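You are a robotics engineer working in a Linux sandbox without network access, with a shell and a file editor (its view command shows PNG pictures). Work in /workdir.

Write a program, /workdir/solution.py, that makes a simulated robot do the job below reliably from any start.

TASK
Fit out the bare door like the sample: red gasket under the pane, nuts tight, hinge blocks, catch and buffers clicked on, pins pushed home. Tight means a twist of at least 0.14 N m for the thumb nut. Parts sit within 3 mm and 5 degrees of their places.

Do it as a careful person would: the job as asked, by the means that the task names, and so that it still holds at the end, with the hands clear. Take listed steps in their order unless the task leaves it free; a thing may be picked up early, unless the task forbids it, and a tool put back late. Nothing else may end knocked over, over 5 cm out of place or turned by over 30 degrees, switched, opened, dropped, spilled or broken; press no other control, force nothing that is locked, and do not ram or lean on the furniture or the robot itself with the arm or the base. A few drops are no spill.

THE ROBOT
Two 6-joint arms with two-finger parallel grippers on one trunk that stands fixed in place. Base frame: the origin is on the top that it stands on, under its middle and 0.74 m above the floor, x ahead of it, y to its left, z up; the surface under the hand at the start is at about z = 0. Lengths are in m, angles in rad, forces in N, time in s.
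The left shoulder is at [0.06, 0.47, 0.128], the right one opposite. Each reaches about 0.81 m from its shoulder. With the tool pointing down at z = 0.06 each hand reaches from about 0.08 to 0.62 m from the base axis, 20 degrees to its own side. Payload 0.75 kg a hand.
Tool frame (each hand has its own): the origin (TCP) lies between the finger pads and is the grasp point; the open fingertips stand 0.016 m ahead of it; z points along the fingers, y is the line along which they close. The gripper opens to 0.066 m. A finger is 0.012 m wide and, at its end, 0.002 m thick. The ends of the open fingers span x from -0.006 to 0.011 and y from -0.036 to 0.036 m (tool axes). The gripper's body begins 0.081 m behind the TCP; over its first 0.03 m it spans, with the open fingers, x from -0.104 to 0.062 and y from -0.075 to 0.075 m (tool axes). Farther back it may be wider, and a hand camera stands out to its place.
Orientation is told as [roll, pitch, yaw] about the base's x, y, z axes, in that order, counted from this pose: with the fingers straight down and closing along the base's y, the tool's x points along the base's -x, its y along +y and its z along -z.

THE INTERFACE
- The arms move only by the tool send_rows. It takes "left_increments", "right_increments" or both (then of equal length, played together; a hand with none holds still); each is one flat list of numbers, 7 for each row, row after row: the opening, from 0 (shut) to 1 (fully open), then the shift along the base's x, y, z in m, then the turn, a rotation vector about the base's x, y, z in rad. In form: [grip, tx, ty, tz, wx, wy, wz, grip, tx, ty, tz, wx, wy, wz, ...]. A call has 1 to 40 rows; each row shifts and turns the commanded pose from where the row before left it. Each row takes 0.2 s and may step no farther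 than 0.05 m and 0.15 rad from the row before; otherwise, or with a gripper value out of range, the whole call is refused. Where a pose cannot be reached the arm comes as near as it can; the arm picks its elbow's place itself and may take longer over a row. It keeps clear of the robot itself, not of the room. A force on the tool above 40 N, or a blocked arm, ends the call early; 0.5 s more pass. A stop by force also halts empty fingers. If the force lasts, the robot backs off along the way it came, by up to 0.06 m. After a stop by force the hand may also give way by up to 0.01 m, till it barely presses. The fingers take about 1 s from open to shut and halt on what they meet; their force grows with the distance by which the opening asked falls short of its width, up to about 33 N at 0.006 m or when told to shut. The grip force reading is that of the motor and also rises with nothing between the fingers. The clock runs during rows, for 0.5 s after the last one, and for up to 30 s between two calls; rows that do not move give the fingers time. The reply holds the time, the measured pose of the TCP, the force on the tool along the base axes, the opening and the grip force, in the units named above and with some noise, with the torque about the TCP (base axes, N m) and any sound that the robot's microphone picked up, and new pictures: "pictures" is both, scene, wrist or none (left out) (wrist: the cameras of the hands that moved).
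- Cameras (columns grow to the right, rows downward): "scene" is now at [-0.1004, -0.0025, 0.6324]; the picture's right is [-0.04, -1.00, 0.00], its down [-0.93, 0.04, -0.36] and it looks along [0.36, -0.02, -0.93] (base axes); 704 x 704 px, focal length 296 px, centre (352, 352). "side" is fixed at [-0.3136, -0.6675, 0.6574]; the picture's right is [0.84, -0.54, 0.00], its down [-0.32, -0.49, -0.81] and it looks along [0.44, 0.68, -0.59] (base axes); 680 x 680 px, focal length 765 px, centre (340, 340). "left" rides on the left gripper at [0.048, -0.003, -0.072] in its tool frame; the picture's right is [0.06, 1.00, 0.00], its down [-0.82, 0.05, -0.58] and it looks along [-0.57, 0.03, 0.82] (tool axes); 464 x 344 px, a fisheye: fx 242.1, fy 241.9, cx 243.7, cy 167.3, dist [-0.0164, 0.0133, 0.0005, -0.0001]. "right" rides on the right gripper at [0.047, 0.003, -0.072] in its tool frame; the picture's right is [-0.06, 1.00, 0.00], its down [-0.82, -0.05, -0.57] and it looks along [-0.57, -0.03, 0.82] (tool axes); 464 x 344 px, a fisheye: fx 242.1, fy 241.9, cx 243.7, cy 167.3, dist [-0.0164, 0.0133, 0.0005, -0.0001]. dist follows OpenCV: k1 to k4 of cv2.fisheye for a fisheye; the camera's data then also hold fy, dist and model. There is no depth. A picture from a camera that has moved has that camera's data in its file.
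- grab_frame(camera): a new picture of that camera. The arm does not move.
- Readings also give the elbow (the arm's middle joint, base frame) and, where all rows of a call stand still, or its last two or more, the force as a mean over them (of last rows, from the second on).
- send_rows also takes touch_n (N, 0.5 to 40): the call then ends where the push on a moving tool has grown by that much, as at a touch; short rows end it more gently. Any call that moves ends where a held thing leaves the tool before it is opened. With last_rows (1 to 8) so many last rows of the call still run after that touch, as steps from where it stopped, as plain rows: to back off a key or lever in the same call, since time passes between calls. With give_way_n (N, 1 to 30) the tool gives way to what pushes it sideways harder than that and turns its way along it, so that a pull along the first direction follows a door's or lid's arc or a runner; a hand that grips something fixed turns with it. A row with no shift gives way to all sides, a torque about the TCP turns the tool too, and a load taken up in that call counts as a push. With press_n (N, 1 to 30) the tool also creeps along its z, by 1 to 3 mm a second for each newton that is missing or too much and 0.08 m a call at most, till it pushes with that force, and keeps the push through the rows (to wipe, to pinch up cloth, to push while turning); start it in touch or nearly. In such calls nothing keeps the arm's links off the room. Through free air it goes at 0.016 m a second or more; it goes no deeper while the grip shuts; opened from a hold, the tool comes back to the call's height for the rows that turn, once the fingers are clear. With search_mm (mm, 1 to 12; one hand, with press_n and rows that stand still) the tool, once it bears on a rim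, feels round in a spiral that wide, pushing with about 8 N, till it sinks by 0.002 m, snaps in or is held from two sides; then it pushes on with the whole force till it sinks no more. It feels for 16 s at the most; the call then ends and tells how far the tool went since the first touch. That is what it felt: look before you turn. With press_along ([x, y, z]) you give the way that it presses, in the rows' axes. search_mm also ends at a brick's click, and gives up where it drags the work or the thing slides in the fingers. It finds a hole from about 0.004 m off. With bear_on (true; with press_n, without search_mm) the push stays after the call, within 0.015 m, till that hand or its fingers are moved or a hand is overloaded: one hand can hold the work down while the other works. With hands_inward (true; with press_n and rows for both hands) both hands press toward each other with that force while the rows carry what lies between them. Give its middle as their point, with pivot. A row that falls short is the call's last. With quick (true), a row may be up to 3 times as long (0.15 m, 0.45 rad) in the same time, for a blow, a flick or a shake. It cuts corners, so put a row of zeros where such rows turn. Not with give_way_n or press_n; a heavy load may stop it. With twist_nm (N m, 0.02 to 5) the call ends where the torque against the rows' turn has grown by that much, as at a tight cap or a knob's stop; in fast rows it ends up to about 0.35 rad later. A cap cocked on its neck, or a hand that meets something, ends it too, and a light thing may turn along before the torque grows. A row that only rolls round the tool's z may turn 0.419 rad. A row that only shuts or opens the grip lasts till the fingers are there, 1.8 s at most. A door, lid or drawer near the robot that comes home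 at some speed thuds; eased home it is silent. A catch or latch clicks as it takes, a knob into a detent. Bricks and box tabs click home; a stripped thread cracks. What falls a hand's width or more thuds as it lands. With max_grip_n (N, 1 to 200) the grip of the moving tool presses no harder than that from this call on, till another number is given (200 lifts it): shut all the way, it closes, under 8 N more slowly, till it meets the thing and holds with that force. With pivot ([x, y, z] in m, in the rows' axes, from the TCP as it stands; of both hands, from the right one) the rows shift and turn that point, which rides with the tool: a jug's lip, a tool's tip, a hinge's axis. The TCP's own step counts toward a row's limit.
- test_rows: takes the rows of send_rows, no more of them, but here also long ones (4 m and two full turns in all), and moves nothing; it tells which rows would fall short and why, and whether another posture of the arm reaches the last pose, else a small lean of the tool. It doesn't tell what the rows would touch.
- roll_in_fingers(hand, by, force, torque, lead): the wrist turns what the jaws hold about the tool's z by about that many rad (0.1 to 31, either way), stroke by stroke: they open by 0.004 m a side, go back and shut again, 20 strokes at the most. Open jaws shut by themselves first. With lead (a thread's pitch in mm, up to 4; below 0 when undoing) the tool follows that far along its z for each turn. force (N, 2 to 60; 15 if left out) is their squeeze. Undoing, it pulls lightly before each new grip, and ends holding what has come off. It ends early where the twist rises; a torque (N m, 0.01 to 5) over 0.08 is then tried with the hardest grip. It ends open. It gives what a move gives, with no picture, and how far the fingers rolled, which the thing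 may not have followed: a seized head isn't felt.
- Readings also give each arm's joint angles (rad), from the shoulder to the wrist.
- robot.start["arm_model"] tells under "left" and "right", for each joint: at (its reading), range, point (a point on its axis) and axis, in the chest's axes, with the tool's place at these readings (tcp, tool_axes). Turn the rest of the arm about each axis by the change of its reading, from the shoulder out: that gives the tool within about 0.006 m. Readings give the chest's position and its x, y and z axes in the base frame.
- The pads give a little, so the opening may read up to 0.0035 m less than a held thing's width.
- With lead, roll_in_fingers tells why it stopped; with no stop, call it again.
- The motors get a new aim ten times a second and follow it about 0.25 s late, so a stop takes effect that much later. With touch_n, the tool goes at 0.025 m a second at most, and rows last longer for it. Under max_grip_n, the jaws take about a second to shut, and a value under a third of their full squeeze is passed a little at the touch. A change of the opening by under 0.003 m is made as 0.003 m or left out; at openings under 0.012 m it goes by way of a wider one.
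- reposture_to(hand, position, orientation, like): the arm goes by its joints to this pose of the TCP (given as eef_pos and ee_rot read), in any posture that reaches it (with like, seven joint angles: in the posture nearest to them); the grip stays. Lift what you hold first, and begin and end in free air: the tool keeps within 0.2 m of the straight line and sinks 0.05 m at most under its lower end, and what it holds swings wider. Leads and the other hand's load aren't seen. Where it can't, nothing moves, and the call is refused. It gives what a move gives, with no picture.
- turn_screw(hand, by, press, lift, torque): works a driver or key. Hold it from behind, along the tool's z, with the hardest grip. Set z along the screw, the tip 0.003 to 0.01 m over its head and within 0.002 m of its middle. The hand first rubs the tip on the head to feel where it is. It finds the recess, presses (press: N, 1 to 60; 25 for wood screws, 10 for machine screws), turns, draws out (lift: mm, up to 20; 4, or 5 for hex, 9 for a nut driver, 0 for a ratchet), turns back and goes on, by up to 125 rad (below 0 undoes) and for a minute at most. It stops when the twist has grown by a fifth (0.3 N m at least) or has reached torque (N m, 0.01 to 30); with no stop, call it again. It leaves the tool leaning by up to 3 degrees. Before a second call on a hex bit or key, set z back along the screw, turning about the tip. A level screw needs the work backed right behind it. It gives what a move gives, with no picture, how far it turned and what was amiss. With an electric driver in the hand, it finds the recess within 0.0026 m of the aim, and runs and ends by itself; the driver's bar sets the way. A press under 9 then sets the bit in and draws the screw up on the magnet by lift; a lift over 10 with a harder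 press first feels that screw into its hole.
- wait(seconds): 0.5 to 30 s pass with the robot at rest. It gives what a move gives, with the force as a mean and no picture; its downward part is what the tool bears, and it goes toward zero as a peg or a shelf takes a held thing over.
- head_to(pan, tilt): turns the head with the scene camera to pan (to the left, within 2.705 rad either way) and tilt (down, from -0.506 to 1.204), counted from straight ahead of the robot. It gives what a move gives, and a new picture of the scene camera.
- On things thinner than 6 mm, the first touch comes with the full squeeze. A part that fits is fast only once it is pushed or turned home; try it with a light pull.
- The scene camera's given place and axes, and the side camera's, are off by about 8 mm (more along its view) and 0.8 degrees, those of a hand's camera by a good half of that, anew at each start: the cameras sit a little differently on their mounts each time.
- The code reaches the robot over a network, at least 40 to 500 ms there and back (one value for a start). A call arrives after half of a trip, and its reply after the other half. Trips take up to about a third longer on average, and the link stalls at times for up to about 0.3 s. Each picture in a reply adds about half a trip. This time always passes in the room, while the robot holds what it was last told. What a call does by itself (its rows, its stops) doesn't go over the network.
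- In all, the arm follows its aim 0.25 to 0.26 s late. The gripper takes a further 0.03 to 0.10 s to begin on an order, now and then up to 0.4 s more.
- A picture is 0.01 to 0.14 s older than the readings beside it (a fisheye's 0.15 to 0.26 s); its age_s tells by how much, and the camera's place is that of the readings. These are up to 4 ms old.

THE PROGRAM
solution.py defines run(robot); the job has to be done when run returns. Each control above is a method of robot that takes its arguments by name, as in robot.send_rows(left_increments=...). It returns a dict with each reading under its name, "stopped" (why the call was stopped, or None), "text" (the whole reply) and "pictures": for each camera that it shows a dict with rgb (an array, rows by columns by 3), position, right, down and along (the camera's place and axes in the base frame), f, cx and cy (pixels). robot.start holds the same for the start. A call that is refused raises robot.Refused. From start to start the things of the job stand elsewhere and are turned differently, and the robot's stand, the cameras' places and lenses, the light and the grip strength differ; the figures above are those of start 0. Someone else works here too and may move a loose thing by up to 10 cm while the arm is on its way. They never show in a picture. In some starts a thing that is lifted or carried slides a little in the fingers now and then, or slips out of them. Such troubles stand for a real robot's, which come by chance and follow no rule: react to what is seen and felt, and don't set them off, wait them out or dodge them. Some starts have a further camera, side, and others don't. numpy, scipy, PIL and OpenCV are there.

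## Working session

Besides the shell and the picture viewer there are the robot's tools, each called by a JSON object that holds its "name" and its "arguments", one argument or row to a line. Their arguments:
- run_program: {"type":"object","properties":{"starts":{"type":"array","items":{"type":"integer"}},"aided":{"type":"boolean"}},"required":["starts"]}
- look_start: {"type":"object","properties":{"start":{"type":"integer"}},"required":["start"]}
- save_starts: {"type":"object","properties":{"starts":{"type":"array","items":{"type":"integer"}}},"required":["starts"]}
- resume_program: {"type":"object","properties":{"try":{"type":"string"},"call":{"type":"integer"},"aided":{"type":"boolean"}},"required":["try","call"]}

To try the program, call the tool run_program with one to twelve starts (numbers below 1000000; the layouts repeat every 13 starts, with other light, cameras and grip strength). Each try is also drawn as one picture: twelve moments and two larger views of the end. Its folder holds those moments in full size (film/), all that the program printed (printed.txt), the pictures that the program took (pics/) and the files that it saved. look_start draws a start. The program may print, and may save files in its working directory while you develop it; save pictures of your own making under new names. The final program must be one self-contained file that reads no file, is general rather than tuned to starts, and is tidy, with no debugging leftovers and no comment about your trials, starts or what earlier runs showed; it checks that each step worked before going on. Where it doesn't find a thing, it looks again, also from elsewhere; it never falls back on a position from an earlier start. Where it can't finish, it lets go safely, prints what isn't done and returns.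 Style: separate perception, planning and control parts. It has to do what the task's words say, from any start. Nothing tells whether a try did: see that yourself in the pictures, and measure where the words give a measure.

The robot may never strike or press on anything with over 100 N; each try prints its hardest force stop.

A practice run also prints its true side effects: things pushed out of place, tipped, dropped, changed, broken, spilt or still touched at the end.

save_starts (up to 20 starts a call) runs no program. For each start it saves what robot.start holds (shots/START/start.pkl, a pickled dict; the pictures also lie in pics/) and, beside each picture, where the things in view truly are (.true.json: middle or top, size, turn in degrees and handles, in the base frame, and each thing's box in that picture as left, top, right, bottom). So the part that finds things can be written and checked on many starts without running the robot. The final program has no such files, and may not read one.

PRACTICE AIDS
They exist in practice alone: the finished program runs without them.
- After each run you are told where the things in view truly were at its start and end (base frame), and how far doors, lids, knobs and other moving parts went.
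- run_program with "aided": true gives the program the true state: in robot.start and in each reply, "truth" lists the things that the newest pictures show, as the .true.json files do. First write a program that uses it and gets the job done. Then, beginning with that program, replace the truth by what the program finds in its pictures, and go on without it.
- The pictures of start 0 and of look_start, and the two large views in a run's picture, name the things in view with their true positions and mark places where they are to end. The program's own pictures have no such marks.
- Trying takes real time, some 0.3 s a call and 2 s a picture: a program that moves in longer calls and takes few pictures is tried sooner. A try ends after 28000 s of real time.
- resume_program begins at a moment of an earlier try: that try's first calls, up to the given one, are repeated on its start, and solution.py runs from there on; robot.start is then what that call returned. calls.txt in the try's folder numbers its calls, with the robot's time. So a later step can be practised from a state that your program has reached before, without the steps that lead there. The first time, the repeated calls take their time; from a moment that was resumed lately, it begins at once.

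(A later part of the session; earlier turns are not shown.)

```bash
cd /workdir && cat src/60_skills.py && cat src/70_job.py
```

```text
# ======================================================================================================
# Control: looking about
# ======================================================================================================

class Lookout:
    """Takes the cameras to where they see the door and the parts."""

    # Places (ahead, to the arm's side, up) and turns from which a hand learns where it truly is.
    TOUR = ((0, 0.05, 0.10, -1.4), (-0.02, 0.03, 0.11, -2.8), (0, 0.07, 0.08, 1.3), (0.03, 0.09, 0.07, 0),
            (-0.02, 0.04, 0.07, -0.7))
    # Places on each side of the bench over which a lost part is looked for.
    SWEEP = ((0.06, 0.1), (0.02, 0.26), (0.18, 0.22), (0.32, 0.2), (0.26, 0.38))

    def __init__(self, rig):
        self.rig, self.calibration = rig, rig.calibration
        for arm in rig.arms:
            arm.park()
        picture = self.scene()
        self.door_from_scene(View(picture))
        for arm in rig.arms:
            self.tour(arm)
        self.bench = Bench(picture, self.calibration.door, [arm.chain.foot for arm in rig.arms])

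    def scene(self):
        return self.rig.robot.grab_frame(camera="scene")["pictures"]["scene"]

    def door_from_scene(self, view):
        door, score = search_door(view, (0.2, 0), (0.2, 0.25), np.radians(np.arange(-180, 0, 3)))
        note('scene door', score, door[:2, 3] * 1e3, np.degrees(yaw_of(door)))  #DEV
        self.calibration.assume(self.calibration.DOOR, door, 0.01, 0.06)

    def over_door(self, arm, ahead, aside, height, yaw):
        side, shoulder = np.sign(arm.chain.shoulder[1]), arm.chain.shoulder[:2]
        offset = self.calibration.door[:2, 3] + [ahead, side * aside] - shoulder
        return hand_pose(*(shoulder + unit(offset) * min(length(offset), 0.53)), height, side * yaw)

    def tour(self, arm):
        view = arm.look(self.over_door(arm, 0, 0.04, 0.15, 0))
        self.calibration.learn_fingers(view, arm.side, arm.width)
        view.pose = self.calibration.camera(arm.side, arm.joints)
        if not self.search_door(arm, view):
            self.find_door(arm)
        for place in self.TOUR:
            goal = self.over_door(arm, *place)
            if arm.can_follow([goal], arm.opening):
                self.see_door(arm, arm.look(goal), (16, 8, 4, 3))
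        self.feel_floor(arm)
        arm.park()

    def feel_floor(self, arm):
        """Touch the door's floor, to learn how far the fingertips truly reach."""
        def goal():
            spot = min(apply(self.calibration.door, [(u, 0.02, FLOOR_Z) for u in (-0.08, 0.08)]),
                       key=lambda place: length(place - arm.chain.shoulder))
            return hand_pose(*spot, arm.heading(spot)) @ frame(-FINGERTIPS)

        arm.opening = 0.04
        if arm.can_follow([hover(goal()), goal()], 0) and self.see_door(arm, arm.look(hover(goal()), raised(goal(), 0.03))):
            arm.grip(0)
            if arm.touch(raised(goal(), 0.002)):
                arm.overhang = -arm.miss(goal())[2]
            note('OVERHANG', arm.side, '%.1f' % (arm.overhang * 1e3))  #DEV
            arm.move(raised(goal(), 0.025), step=0.01)

    def see_door(self, arm, view, reaches=(8, 4, 3)):
        """Sharpen the door's pose from a hand's picture. False if the door is not where it was."""
        before = inverse(self.calibration.door) @ arm.pose  #DEV
        open_view = view.without(arm.grasp.kind, arm.pose @ arm.held) if arm.grasp else view
        fit = self.calibration.learn_door(open_view, arm.side, arm.joints, reaches)
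        note('  door', 'ok' if fit else 'REJECTED', fs(self.calibration.last), gap(before, inverse(self.calibration.door) @ arm.pose) * 1e3)  #DEV
        view.pose = self.calibration.camera(arm.side, arm.joints)
        return fit is not None

    def look_at_door(self, arm, *goals, **options):
        """Move, and take a picture by which the door, that may have been pushed a little, is placed anew."""
        view = arm.look(*goals, **options)
        self.calibration.doubt(self.calibration.DOOR, 0.002, 0.015)
        if self.see_door(arm, view, (16, 8, 4, 3)):
            return view
        self.calibration.doubt(self.calibration.DOOR, 0.01, 0.06)
        if self.search_door(arm, view):
            return view
        self.find_door(arm)
        view = arm.look(hover(goals[-1], 0.11), goals[-1])
        self.see_door(arm, view)
        return view

    def search_door(self, arm, view):
        door = self.calibration.door
        seen, score = search_door(view, door[:2, 3], (0.06, 0.06), yaw_of(door) + np.radians(np.arange(-16, 17, 2)))
        note('  search door %.2f' % score, gap(door, seen) * 1e3)  #DEV
        if score < 0.15:
            return False
        self.calibration.learn_roughly(arm.side, arm.joints, seen)
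        view.pose = self.calibration.camera(arm.side, arm.joints)
        return self.see_door(arm, view, (16, 8, 4, 3))

    def find_door(self, arm):
        """Look for the door anew from above; if need be, with the head's camera first."""
        self.rig.other(arm).park()
        for attempt, yaw in enumerate((0, -0.8, 0.5)):
            if attempt:
                arm.park()
                self.door_from_scene(View(self.scene()))
            self.calibration.doubt(self.calibration.DOOR, 0.02, 0.12)
            if self.search_door(arm, arm.look(arm.lifted(0.1), self.over_door(arm, 0, 0.04, 0.15, yaw))):
                return
        raise Trouble("the door is not to be found")

    def survey(self):
        for arm in self.rig.arms:
            arm.park()
        self.bench.update(self.scene(), self.calibration.door)

    def locate(self, arm, view, part):
        """The part where a hand's picture truly shows it near its supposed pose, or None."""
        kind, calibration = part.kind, self.calibration
        if kind in SHEETS:
            part = with_true_tilt(view, part)
            if not part:
                return None
        calibration.assume(calibration.PART, part.pose, 0.004, 1e-4 if kind.round else 0.1)
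        lie = inverse(calibration.place(calibration.PART)) @ part.pose
        fit = calibration.learn_part(view, arm.side, arm.joints, kind, lie)
        pose = calibration.place(calibration.PART) @ lie
        note('  locate', kind.name, part.ground + ' PROPPED' * part.propped, fs(fit), gap(part.pose, pose) * 1e3)  #DEV
        view.pose = calibration.camera(arm.side, arm.joints)
        return replace(part, pose=pose) if fit and fit.share > (0.4 if kind is CATCH else 0.5) else None

    def spot(self, arm, view, kind, near):
        """The loose part of a kind that a hand's picture shows closest to a place, or None."""
        door = self.calibration.door
        grounds = ("mat", "steel", "green") if on_door(door, near, 0.1) else ("mat",)
        parts = spot_parts(view, kind, near[:2], (0.12, 0.12), grounds)
        if kind in SHEETS:
            parts += spot_leaning(view, kind, near[:2], (0.12, 0.12), door)
        for part in sorted(parts, key=lambda part: (part.propped, length((part.pose[:3, 3] - near)[:2]))):
            place = part.pose[:3, 3]
            seated = any(seat.kind.paint == kind.paint and length((apply(door, seat.place) - place)[:2]) < 0.018
                         for seat in self.rig.done)
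            if not seated and on_door(door, place) == (part.ground in ("steel", "green")):
                part = self.locate(arm, view, part)
                if part:
                    return part
        return None

    def recognise(self, arm, view, part):
        """The part as a hand's picture shows it, where it is thought to lie or near by; or None."""
        if part.propped or part.ground == "green":
            return self.locate(arm, view, part) or self.spot(arm, view, part.kind, part.pose[:3, 3])
        return self.spot(arm, view, part.kind, part.pose[:3, 3]) or self.locate(arm, view, part)

    def look_for(self, arm, kind, place):
        """Look down on a place from higher up. Gives the picture and the part in it, or None for either."""
        arm.opening = FULL_OPENING
        route = plan_view(arm, self.bench.stand, place)
        view = route and arm.look(*route)
        return view, view and self.spot(arm, view, kind, place)

    def search(self, kind):
        """Go over the door and the bench with the hands' cameras until a loose part of a kind shows."""
        door = self.calibration.door
        ends = sorted(apply(door, [(u, 0, 0) for u in (-0.07, 0.07)]), key=lambda place: place[1])
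        for arm, end in zip(self.rig.arms, ends):
            self.rig.other(arm).park()
            side = np.sign(arm.chain.shoulder[1])
            for place in [end] + [np.array([x, side * y, 0]) for x, y in self.SWEEP]:
                part = self.look_for(arm, kind, place)[1]
                if part:
                    return part
        raise Trouble(f"no loose {kind.name} is to be found")


# ======================================================================================================
# The job
# ======================================================================================================

class Job:
    """Goes through the seats in their order, and tries again where a step fails."""

    TRIES = 14
    SKILLS = {GASKET: Laying, PANE: Laying, BAR: Laying, NUT: Screwing,
              BLOCK: Clicking, CATCH: Clicking, BUFFER: Clicking, PIN: Pinning}

    def __init__(self, rig):
        self.rig, self.calibration = rig, rig.calibration
        self.lookout = Lookout(rig)
        self.handler = None
        self.wanted = None  # the loose part that is to be taken next, about where it lies
        self.misses = []    # the poses at which parts were looked for in vain

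    def nearest_arm(self, place):
        return min(self.rig.arms, key=lambda arm: length(place[:2] - arm.chain.shoulder[:2]))

    def holder(self):
        return next((arm for arm in self.rig.arms if arm.grasp), None)

    def effort(self, arm, part):
        return min(awkwardness(arm, self.handler.stand, part.pose @ grasp.tool) for grasp in grasps_of(part.kind))

    def taker(self, part, seat):
        """The arm that is to take a part: the nearer one, unless only the other one gets at it."""
        arm = self.nearest_arm(part.pose[:3, 3])
        if part.kind in (GASKET, PANE) and self.handler.origin:     # it may have to go back there
            arm = self.nearest_arm(self.handler.origin.pose[:3, 3])
        elif part.ground == "green":
            arm = self.fitter(seat)
        other = self.rig.other(arm)
        return other if np.isinf(self.effort(arm, part)) and np.isfinite(self.effort(other, part)) else arm

    def fitter(self, seat):
        """The arm that suits a seat best: the nearer one or, for a pin, the one toward which it is pushed."""
        return self.nearest_arm(apply(self.calibration.door @ seat.pose(), (0.4 * (seat.kind is PIN), 0, 0)))

    def choose(self, seat):
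        """The loose part for a seat that is easiest to get at."""
        def missed(part):
            return sum(length((part.pose - pose)[:2, 3]) < 0.03 for pose in self.misses)

        for again in (False, True):
            if again:
                self.lookout.survey()
            parts = [part for part in self.lookout.bench.parts if part.kind is seat.kind and missed(part) < 2]
            if parts:
                return min(parts, key=lambda part: self.effort(self.taker(part, seat), part) + 5 * missed(part))
        return self.lookout.search(seat.kind)

    def fetch(self, seat):
        """Get a part into a hand that can bring it to the seat. Gives that arm."""
        arm = self.holder()
        if not arm:
            self.wanted = self.wanted or self.choose(seat)
            arm = self.taker(self.wanted, seat)
        for _ in range(4):
            if not arm.grasp:
                self.handler.take(arm, self.wanted)
            self.wanted, fitter = None, self.fitter(seat)
            if (arm.grasp.final and (arm is fitter or seat.kind is not PIN)
                    and plan_seating(arm, self.handler.stand, self.calibration.door, seat, arm.held)):
                return arm
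            if seat.kind in (GASKET, PANE):
                self.wanted = self.handler.put_back(arm)
                arm = self.taker(self.wanted, seat)
            else:
                self.wanted, arm = self.handler.pass_on(arm, fitter), fitter
        raise Trouble("no hand can bring it there")

    def regroup(self):
        """After a failed step: free and lift the hands, and see what they still hold."""
        for arm in sorted(self.rig.arms, key=lambda arm: -arm.pose[2, 2]):   # a leaning hand may be in the other's way
            if not arm.grasp and arm.opening == 0 and arm.width > 0.003:
                arm.grip(arm.width + 0.01)
            if not arm.grasp and arm.pose[2, 3] < CARRY_Z:
                arm.move(arm.lifted(0.11), step=0.015)
        arm = self.holder()
        if arm:
            self.wanted = None
            self.handler.check_hold(arm, arm.look(arm.lifted(0.1), step=0.015))

    def fit(self, seat):
        self.handler, arm = self.SKILLS[seat.kind](self.rig, self.lookout), None
        self.wanted, self.misses = None, []
        for attempt in range(self.TRIES):
            try:
                if attempt:
                    self.regroup()
                if not arm:
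                    if self.holder() and attempt % 3 == 2:
                        self.wanted = self.handler.put_back(self.holder())
                    holder = self.fetch(seat)
                    self.handler.put(holder, seat)
                    arm = holder
                self.handler.finish(arm, seat)
                self.rig.done.append(seat)
                return
            except Trouble as trouble:
                note('TROUBLE', trouble)  #DEV
                print(f"The {seat}: {trouble}.")
                if isinstance(trouble, Lost):
                    self.misses += [self.wanted.pose] if self.wanted and not trouble.part else []
                    arm, self.wanted = None, trouble.part
                    if not trouble.part:
                        self.lookout.bench.parts = []
        raise Trouble(f"the {seat} could not be fitted")

    def work(self):
        try:
            for seat in SEATS:
                if seat not in self.rig.done:  #DEV
                    self.fit(seat)  #DEV
                continue  #DEV
                self.fit(seat)
        finally:
            if self.holder():
                self.handler.put_back(self.holder())


def run(robot):
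    rig = Rig(robot)
    robot.rig = rig  #DEV
    for step in (lambda: Job(rig).work(), *(arm.park for arm in rig.arms)):
        try:
            step()
        except Trouble as trouble:
            print(f"Stopped: {trouble}.")
    missing = [str(seat) for seat in SEATS if seat not in rig.done]
    print("Not done: " + "; ".join(missing) if missing else "The door is fitted out.")
```

```bash
cd /workdir && cat src/10_base.py && cat src/50_control.py
```

```text
"""Fit out the bare housing door like the sample.

Perception  finds the door and the parts in pictures, and learns from the door's rim and from the
            fingers where each hand and its camera truly are.
Planning    chooses the hand, its turn and a free spot to pass a part over.
Control     moves the soft arms to true poses, and picks, places, screws and pushes.

Poses are 4 x 4 matrices. The door's frame has x along the door, y toward its hinges and z up from the bench.
"""
from copy import copy
from dataclasses import dataclass, replace
from itertools import cycle, product

import cv2
import numpy as np
from scipy.spatial.transform import Rotation

cv2.setNumThreads(1)

SIDES = ("left", "right")
UP = np.array([0.0, 0.0, 1.0])


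class Trouble(Exception):
    """A step did not work out."""


# ======================================================================================================
# Geometry
# ======================================================================================================

def turn_matrix(vector):
    return cv2.Rodrigues(np.asarray(vector, float))[0]


def turn_vector(matrix):
    return Rotation.from_matrix(matrix).as_rotvec()


def frame(place=(0, 0, 0), turn=(0, 0, 0)):
    """A pose from a place and either a rotation vector or a rotation matrix."""
    pose = np.eye(4)
    pose[:3, :3] = turn if np.ndim(turn) == 2 else turn_matrix(turn)
    pose[:3, 3] = place
    return pose


def flat(x, y, z=0.0, yaw=0.0):
    return frame((x, y, z), (0, 0, yaw))


def inverse(pose):
    return frame(-pose[:3, :3].T @ pose[:3, 3], pose[:3, :3].T)


def apply(pose, points):
    return np.asarray(points) @ pose[:3, :3].T + pose[:3, 3]


def raised(pose, height):
    return frame((0, 0, height)) @ pose


def nudged(pose, twist):
    """The pose shifted and turned about its own origin, along the outer axes."""
    return frame(pose[:3, 3] + twist[:3], turn_matrix(twist[3:]) @ pose[:3, :3])


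def gap(start, goal):
    """The twist that nudges start to goal."""
    return np.r_[goal[:3, 3] - start[:3, 3], turn_vector(goal[:3, :3] @ start[:3, :3].T)]


def yaw_of(pose):
    return np.arctan2(pose[1, 0], pose[0, 0])


def wrap(angle, period=2 * np.pi):
    return (angle + period / 2) % period - period / 2


def length(vector):
    return np.linalg.norm(vector, axis=-1)


def unit(vectors):
    return vectors / (length(vectors)[..., None] + 1e-12)


def slopes(function, at, step=1e-6):
    """A function's value and its Jacobian."""
    value = function(at)
    return value, np.stack([(function(at + step * e) - value) / step for e in np.eye(len(at))], 1)


FINGERS_DOWN = frame(turn=np.diag([-1.0, 1.0, -1.0]))


def hand_pose(x, y, z, yaw):
    """Fingers straight down; the camera looks along the heading yaw."""
    return flat(x, y, z, yaw) @ FINGERS_DOWN


class Chain:
    """The joints of one arm, as its motors read them."""

    MOVING = [0, 1, 3, 4, 5, 6]

    def __init__(self, start, side):
        model, chest = start["arm_model"][side], np.array(start["chest position"])
        self.zero = np.array(model["at"])[self.MOVING]
        self.limits = np.array(model["range"])[self.MOVING].T + [[0.03], [-0.03]]
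        self.points = np.array(model["point"])[self.MOVING] + chest
        self.axes = unit(np.array(model["axis"])[self.MOVING])
        axes = Rotation.from_matrix(np.array(model["tool_axes"]).T).as_matrix()
        self.tool = frame(np.array(model["tcp"]) + chest, axes)
        self.shoulder = self.points[1]
        self.foot = flat(*self.shoulder[:2])

    def walk(self, joints):
        """The tool's pose and its Jacobian."""
        turn, shift, points, axes = np.eye(3), np.zeros(3), [], []
        for point, axis, angle in zip(self.points, self.axes, joints - self.zero):
            points.append(turn @ point + shift)
            axes.append(turn @ axis)
            turn = turn @ turn_matrix(axis * angle)
            shift = points[-1] - turn @ point
        pose = frame(shift, turn) @ self.tool
        return pose, np.vstack([np.cross(axes, pose[:3, 3] - np.array(points)).T, np.array(axes).T])

    def pose(self, joints):
        return self.walk(joints)[0]

    def solve(self, goal, joints):
        """The joints, near the given ones, that bring the tool to the goal or close to it."""
        joints = np.array(joints, float)
        for _ in range(40):
            pose, jacobian = self.walk(joints)
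            error = gap(pose, goal)
            if np.abs(error).max() < 1e-6:
                break
            step = np.linalg.solve(jacobian.T @ jacobian + 1e-6 * np.eye(6), jacobian.T @ error)
            joints += step / max(1.0, np.abs(step).max() / 0.4)
            joints[2] = max(joints[2], 0.3)
        return joints


# ======================================================================================================
# What the things look like
# ======================================================================================================

MAT_COLOUR = np.array([0.655, 1, 0.83])
DOOR_HALF = np.array([0.125, 0.07])
WINDOW_HALF = np.array([0.05, 0.02])
FLOOR_Z, RIM_Z, STUD_Z = 0.002, 0.0145, 0.032
TIP = 0.016                 # the fingertips stand this far ahead of the TCP
FULL_OPENING = 0.066

# Straight edges of a finger's outline in the tool frame, y from its inner face: tip, back and ridge.
FINGER_EDGES = 1e-3 * np.array([[[6.0, -0.3, 19.6], [-3.0, 0.13, 13.3]],
                                [[-3.0, 0.33, 11.4], [-21.6, 5.52, -38.9]],
                                [[8.7, 2.97, 13.2], [15.9, 18.9, -23.2]]])


@dataclass(frozen=True)
class Kind:
    """A kind of part. Its frame lies in the middle of its foot, with x along its length."""
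    name: str
    paint: str
    size: tuple
    tips: float             # how far above its foot the fingertips stand when they hold it
    rest: float = 0.0       # the height of its foot on its wooden rack, if it has one
    round: bool = False
    layers: tuple = ((1, 0), (1, 1))    # the scale and the relative height of the sections that show

    @property
    def bodies(self):
        """The corners of the convex bodies that make up its outline."""
        half, height = np.array(self.size[:2]) / 2, self.size[2]
        angles = np.linspace(0, 2 * np.pi, 32, endpoint=False)
        circle = np.c_[np.cos(angles), np.sin(angles)]
        if self is PIN:
            return [np.vstack([np.c_[np.full(32, x), circle * radius + [0, half[1]]] for x in ends])
                    for radius, ends in ((half[1], (PIN_BEVEL - PIN_HEAD / 2, PIN_HEAD / 2)),
                                         (PIN_SHAFT / 2, (PIN_HEAD / 2, PIN_TIP - PIN_BEVEL)))]
        ring = (circle if self.round else np.array([[1, 1], [-1, 1], [-1, -1], [1, -1]])) * half
        return [np.vstack([np.c_[ring * scale, np.full(len(ring), share * height)] for scale, share in self.layers])]

    def lying_on(self, ground):
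        """Its height and tilt on a ground of this paint."""
        if ground == "wood":
            return frame((0, 0, self.rest))
        return frame((0, 0, GROUNDS[ground]), (0, PIN_DROOP * (self is PIN), 0))


GROUNDS = {"mat": 0.0, "steel": FLOOR_Z, "green": 0.012}    # heights of the bench, the door's floor and its pane
PIN_HEAD, PIN_TIP = 0.012, 0.044    # a pin's frame lies under the middle of its head, x toward its tip
PIN_DROOP = 0.08                    # the tilt of a pin that lies on a flat ground
PIN_BEVEL = 0.001                   # so much of each of its ends does not show as chrome
PIN_SHAFT, GASKET_WALL = 0.0054, 0.006

GASKET = Kind("gasket", "red", (0.116, 0.052, 0.004), 0.0003, rest=0.016)
PANE = Kind("pane", "green", (0.116, 0.052, 0.006), 0.002, rest=0.016)
BAR = Kind("glazing bar", "blue", (0.104, 0.020, 0.008), 0.002)
NUT = Kind("thumb nut", "brass", (0.020, 0.020, 0.014), 0.004, round=True, layers=((1, 0.95), (1, 1)))
BLOCK = Kind("hinge block", "black", (0.024, 0.018, 0.033), 0.016)
CATCH = Kind("catch", "white", (0.036, 0.014, 0.018), 0.006)
BUFFER = Kind("buffer", "black", (0.015, 0.015, 0.018), 0.007, round=True, layers=((1, 0), (1, 0.8), (0.8, 1)))
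PIN = Kind("hinge pin", "chrome", (0.050, 0.012, 0.012), 0.001, rest=0.014)
KINDS = (GASKET, PANE, BAR, NUT, BLOCK, CATCH, BUFFER, PIN)
SHEETS = (GASKET, PANE, BAR)
FOOT = Kind("foot of an arm", "black", (0.216, 0.216, 0.012), 0, round=True)    # it hides what gets under it


@dataclass(eq=False)
class Part:
    """A loose part, and the paint of the ground that it lies on."""
    kind: Kind
    pose: np.ndarray
    ground: str
    propped: bool = False   # it rests on other things, at the height and tilt of its pose

    @property
    def astray(self):
        """Whether it lies on or among other things, so that its height is in doubt."""
        return self.propped or self.ground == "steel"


# ======================================================================================================
# Control: the arms
# ======================================================================================================

class Arm:
    """Brings one hand to true poses: it takes up the joints' play and corrects by the readings."""

    PLAY = 1e-3 * np.array([4.2, 11.7, 7.5, 1.5, 1.5, 5.4])
    SAG = 1e-3 * np.array([0, -14, -12, 0, 0, 0])
    FINE = [1, 3, 4, 5]     # the joints that make small moves well; the others move in jerks
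    STILL = np.zeros(6)

    def __init__(self, rig, side):
        self.rig, self.side, self.calibration = rig, side, rig.calibration
        self.chain = rig.calibration.chains[side]
        self.joints, self.slack, self.lag, self.opening = None, np.zeros(6), np.zeros(6), FULL_OPENING
        self.grasp = self.held = None   # how it holds a part, and that part's pose in the tool frame
        self.overhang = 0.0             # how much farther the fingertips reach than they seem to
        self.axis = -UP                 # the tool's z as commanded; only turns about it leave the other joints still
        self.mirror = np.sign(self.chain.axes[5] @ self.chain.tool[:3, 2])
        self.read(rig.robot.start)

    def read(self, reply):
        near = np.array(reply[self.side + "_joint angles"])[Chain.MOVING]
        joints = self.chain.solve(read_pose(reply, self.side), near)
        if self.joints is not None and np.abs(joints - self.joints).max() > 0.002:
            self.calibration.travelled(self.side, joints - self.joints)
        self.joints, self.width = joints, reply[self.side + "_grip_width"]
        self.force = np.array(reply[self.side + "_contact_force"])
        self.torque = np.array(reply[self.side + "_ft_torque"])

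    @property
    def pose(self):
        return self.calibration.tool(self.side, self.joints)

    @property
    def roll(self):
        """The last joint's angle, counted the way in which a nut is tightened."""
        return self.mirror * self.joints[5]

    def heading(self, place):
        offset = place - self.chain.shoulder
        return np.arctan2(offset[1], offset[0])

    def swung(self, pose, place):
        """The pose taken to another place without a roll of the wrist."""
        return frame(place, turn_matrix(UP * wrap(self.heading(place) - self.heading(pose[:3, 3]))) @ pose[:3, :3])

    def joints_for(self, goal):
        heading = self.heading(goal[:3, 3])
        near = [self.mirror * heading, 0.2, 1.5, 0, 1.4, self.mirror * wrap(heading - yaw_of(goal @ FINGERS_DOWN))]
        return self.calibration.joints_for(self.side, goal, np.array(near))

    def between(self, first, last, step, turn_step=0.12):
        """Joint readings, without the first, along a line that bends only to go round the shoulder or the mast."""
        poses = [self.chain.pose(joints) for joints in (first, last)]
        x, y, z = np.transpose([pose[:3, 3] - self.chain.shoulder for pose in poses])
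        radii, headings, change = np.hypot(x, y), np.arctan2(y, x), last - first
        turn = abs(change[0] - change[5]) + abs(change[3]) + abs(change[1] + change[2] + change[4])
        count = int(np.ceil(max(length(gap(*poses)[:3]) / step, turn / min(turn_step, 8 * step), 1)))
        rooms, across = np.array([mast_clearance(pose) for pose in poses]), length(gap(*poses)[:2])
        path = []
        for share in np.arange(1, count) / count:
            shares, sweep = np.array([1 - share, share]), np.ptp(headings) / np.pi
            chord = np.sinc(sweep) / np.sum(shares * np.sinc(shares * sweep) / radii)
            radius, heading = np.clip(chord, min(*radii, 0.22), max(radii)), shares @ headings
            place = self.chain.shoulder + [radius * np.cos(heading), radius * np.sin(heading), shares @ z]
            joints = first + share * change
            pose = frame(place, self.chain.pose(joints)[:3, :3])
            room = min(0.05, *(rooms + 0.3 * across * shares[::-1])) - 0.003
            for _ in range(8):
                pose[:2, 3] += unit(place[:2]) * max(room - mast_clearance(pose), 0)
            path.append(self.chain.solve(pose, joints))
        return path + [last]

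    def path(self, goals, step, turn_step=0.12):
        path = [self.joints]
        for goal in goals:
            path += self.between(path[-1], self.joints_for(goal), step, turn_step)
        return path[1:]

    def rows_along(self, path):
        """The rows that lead the joints along the path, and the slack that each leaves in them."""
        joints, slack = self.joints, self.slack
        pose, rows, slacks = self.chain.pose(joints + slack + self.SAG), [], []
        for target in path:
            slack = np.clip(slack + self.PLAY * (target - joints) / 4e-4, -self.PLAY, self.PLAY)
            joints, command = target, self.chain.pose(target + slack + self.SAG)
            twist = gap(pose, command)
            pieces = int(max(length(twist[:3]) / 0.049, length(twist[3:]) / 0.148)) + 1
            rows += [twist / pieces] * pieces
            slacks += [slack] * pieces
            pose = command
        return rows, slacks

    def increments(self, rows, opening):
        share = np.clip(opening / FULL_OPENING, 0, 1)
        return {self.side + "_increments": [float(value) for row in rows for value in (share, *row)]}

    def can_play(self, rows, opening):
        """Whether the arm gets through these rows without meeting its limits or the robot."""
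        try:
            return "fall short" not in self.rig.robot.test_rows(**self.increments(rows, opening))["text"]
        except self.rig.robot.Refused:
            return False

    def can_follow(self, goals, opening):
        for step in (0.04, 0.06, 0.1, 0.2):
            path = self.path(goals, step, 8 * step)
            if len(path) <= 40:
                break
        poses = [self.chain.pose(joints) for joints in [self.joints] + path]
        return self.can_play([gap(a, b) for a, b in zip(poses, poses[1:])], opening)

    def lifted(self, height):
        """The hand's pose at no less than a height: drawn back along its fingers, or as there is room."""
        here = self.pose
        if here[2, 3] >= height:
            return here
        if length(here[:2, 2]) < 0.1 and mast_clearance(here) > 0.03:
            return hover(here, height)
        above = raised(here, height - here[2, 3])
        asides = [0.04 * np.r_[unit(here[:2, 3] - post), 0] for post in (0, self.chain.shoulder[:2])]
        poses = [hover(here, height), above] + [frame(aside) @ above for aside in asides]
        return next((pose for pose in poses if self.can_follow([pose], self.opening)), poses[0])

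    def rising(self, height=CARRY_Z):
        """The way up to a height. It begins straight up, and the shorter so the more the hand leans."""
        here = self.pose
        return [raised(here, 0.015 if length(here[:2, 2]) < 0.1 else 0.004), self.lifted(height)]

    def can_roll(self, angle):
        return self.can_play(self.roll_rows(angle, 0.4), self.opening)

    def send(self, rows, **options):
        reply = self.rig.call("send_rows", **self.increments(rows, self.opening), **options)
        if not reply["stopped"]:
            for row in rows:
                self.axis = turn_matrix(row[3:]) @ self.axis
        elif "twist_nm" not in options:
            self.axis = self.chain.pose(self.joints + self.SAG)[:3, 2]
        return reply

    def follow(self, path, still=0, pictures=None):
        path = np.clip(path, *self.chain.limits)
        rows, slacks = self.rows_along(path)
        rows = rows + [self.STILL] * still
        for first in range(0, len(rows), 40):
            last = first + 40 >= len(rows)
            reply = self.send(rows[first:first + 40], **({"pictures": pictures} if pictures and last else {}))
            self.slack = slacks[:first + 40][-1]
            if reply["stopped"]:
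                raise Trouble(f"the {self.side} hand was stopped: {reply['stopped']}")
        self.lag = path[-1] - self.joints
        if length(gap(self.chain.pose(self.joints), self.chain.pose(path[-1]))[:3]) > 0.03:
            raise Trouble(f"the {self.side} hand falls short")
        return reply

    def move(self, *goals, step=0.035, **options):
        return self.follow(self.path(goals, step), **options)

    def miss(self, goal, point=(0, 0, TIP)):
        """How far a point of the tool is from where the goal has it, and the turn that is missing."""
        return np.r_[apply(goal, point) - apply(self.pose, point), gap(self.pose, goal)[3:]]

    def fine_turns(self, shift, yaw, point):
        """The turns of the fine joints that shift a point of the tool and turn it about the upright; the lean caused."""
        pose, jacobian = self.chain.walk(self.joints)
        rates = np.vstack([jacobian[:3] + np.cross(jacobian[3:].T, pose[:3, :3] @ point).T, jacobian[5]])
        change = np.zeros(6)
        change[self.FINE] = np.linalg.solve(rates[:, self.FINE], np.r_[shift, yaw])
        return change, jacobian[3:5] @ change

    def aim(self, goal, point, back):
        """Stand off the goal by a small shift, so that the fine joints alone can bring the point there."""
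        for _ in range(3):
            off = self.joints_for(goal) + self.fine_turns(back, 0, point)[0]
            self.follow(self.between(self.joints, off, 0.01), still=1)
            miss = self.miss(goal, point)
            lean = miss[3:5] - self.fine_turns(miss[:3], miss[5], point)[1]
            if length(lean) < 0.012 and length(miss[:3] + back) < 0.6 * length(back):
                return

    def steer(self, point, *goals):
        """Bring a point of the tool through nearby goals with the fine joints alone."""
        path = [self.joints]
        for goal in goals:
            miss = self.miss(goal, point)
            joints = self.joints + self.fine_turns(miss[:3], miss[5], point)[0]
            count = int(np.abs(joints - path[-1])[[1, 4]].max() / 0.009) + 1
            path += list(np.linspace(path[-1], joints, count + 1)[1:])
        return self.follow(path[1:], still=1)

    def descend(self, point, goal):
        """Lower a point of the tool to the goal in short steps. False if it is held up well above it."""
        height, owed = -self.miss(goal, point)[2], 0.0
        for _ in range(7):
            aim = height - 0.006 if height > 0.009 else 0.0
            self.steer(point, raised(goal, aim))
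            height = -self.miss(goal, point)[2]
            owed += height - aim
            note('    descend %.1f' % (height * 1e3), 'F', self.force)  #DEV
            held_up = height > aim and self.force[2] > (5 if owed > 0.01 else 12)
            if -0.0015 < height < 0.001 or held_up or owed > 0.02:
                break
        return height < 0.004

    def sink(self, point, goal):
        """Lower a point of the tool in gentle dips till it is below the goal. False if it is held up on the way."""
        radius = length(self.pose[:2, 3] - self.chain.shoulder[:2])
        dip = np.clip(0.0035 * (radius / 0.35) ** 2, 0.003, 0.007)
        heights, excess = [-self.miss(goal, point)[2]], 0.0
        while heights[-1] > 0:
            self.steer(point, raised(goal, heights[-1] - dip))
            heights.append(-self.miss(goal, point)[2])
            share = (heights[-2] - heights[-1]) / dip
            excess = excess + self.lag * np.eye(6)[1] if share < 0.7 else 0.0
            note('    dip %.1f: %.2f' % (dip * 1e3, share), self.miss(goal, point)[:3] * -1e3, 'F', self.force)  #DEV
            if share < 0.35 and len(heights) > 2:
                break
        self.slack = self.slack + excess
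        return heights[-1] <= 0

    def ease_off(self):
        """Take back what the hand presses with after sink."""
        self.follow([self.joints])

    def touch(self, goal):
        """Set the shut fingers down on what lies at the goal."""
        self.aim(goal, FINGERTIPS, 0.005 * UP)
        return not self.sink(FINGERTIPS, raised(goal, -0.005))

    def roll_rows(self, angle, step):
        count = int(abs(angle) / step) + 1
        return [np.r_[0, 0, 0, self.axis * angle / count]] * count

    def roll_to(self, roll, step=0.41, still=0, **options):
        """Turn the last joint alone."""
        angle = roll - self.roll
        self.slack = np.r_[self.slack[:5], self.mirror * np.sign(angle) * self.PLAY[5]]
        return self.send(self.roll_rows(angle, step) + [self.STILL] * still, **options)

    def find_axis(self, roll):
        """Roll by about half a turn in free air, and learn the commanded axis from how the wrist sways."""
        joints, angle = self.joints, roll - self.roll
        self.roll_to(roll, still=1)
        across = np.linalg.svd(self.axis[None])[2][1:].T
        rates = np.linalg.inv(self.chain.walk(joints)[1])[3:5, 3:]
        sway = rates @ np.cross(self.axis, ((turn_matrix(self.axis * angle) - np.eye(3)) @ across).T).T
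        error = across @ np.linalg.solve(sway, (self.joints - joints)[3:5])
        note('  axis error', error * 1e3, 'sway', (self.joints - joints) * 1e3)  #DEV
        self.axis = unit(self.axis + turn_matrix(self.axis * angle) @ error)

    def press(self, force, along=-UP, rows=8, aside=STILL, **options):
        """Creep along a direction until the hand pushes with this force, and make a small twist aside meanwhile."""
        rows = [aside / 2] * 2 + [self.STILL] * (rows - 2)
        return self.send(rows, press_n=force, press_along=[float(x) for x in along], **options)

    def grip(self, opening):
        self.opening = opening
        return self.send([self.STILL])

    def view(self, reply=None):
        """What the hand's camera shows, in a reply or now."""
        reply = reply or self.rig.robot.grab_frame(camera=self.side)
        view = View(reply["pictures"][self.side])
        view.pose = self.calibration.camera(self.side, self.joints)
        view.clear = finger_cover(view, self.calibration.mount(self.side), self.width)
        return view.without(FOOT, self.chain.foot)

    def look(self, *goals, **options):
        return self.view(self.move(*goals, still=2, pictures="wrist", **options))

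    @property
    def parking(self):
        side = np.sign(self.chain.shoulder[1])
        return hand_pose(0.30, 0.62 * side, 0.2, 0.5 * side)

    def park(self):
        """Lift the hand and take it out of the way of the other hand and of the head's camera."""
        here, side = self.pose, np.sign(self.chain.shoulder[1])
        if length(gap(here, self.parking)[:3]) > 0.05:
            beside = [self.swung(here, np.array([0.2, 0.24 * side, 0.18]))] if here[1, 3] * side < 0.2 else []
            self.move(self.lifted(0.11), *beside, self.parking, step=0.045)


class Rig:
    """The robot, with all that is known of where its hands and the door are."""

    def __init__(self, robot):
        self.robot = robot
        self.calibration = Calibration(robot.start)
        self.arms = [Arm(self, side) for side in ("right", "left")]
        self.sounds, self.done = [], []

    def other(self, arm):
        return self.arms[1 - self.arms.index(arm)]

    def heard(self, sound):
        return any(sound in str(sounds) for sounds in self.sounds)

    def call(self, control, **arguments):
        try:
            reply = getattr(self.robot, control)(**arguments)
        except self.robot.Refused as refusal:
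            raise Trouble(f"a move was refused: {refusal}") from refusal
        for arm in self.arms:
            arm.read(reply)
        if reply.get("heard"):
            self.sounds.append(reply["heard"])
        return reply
```

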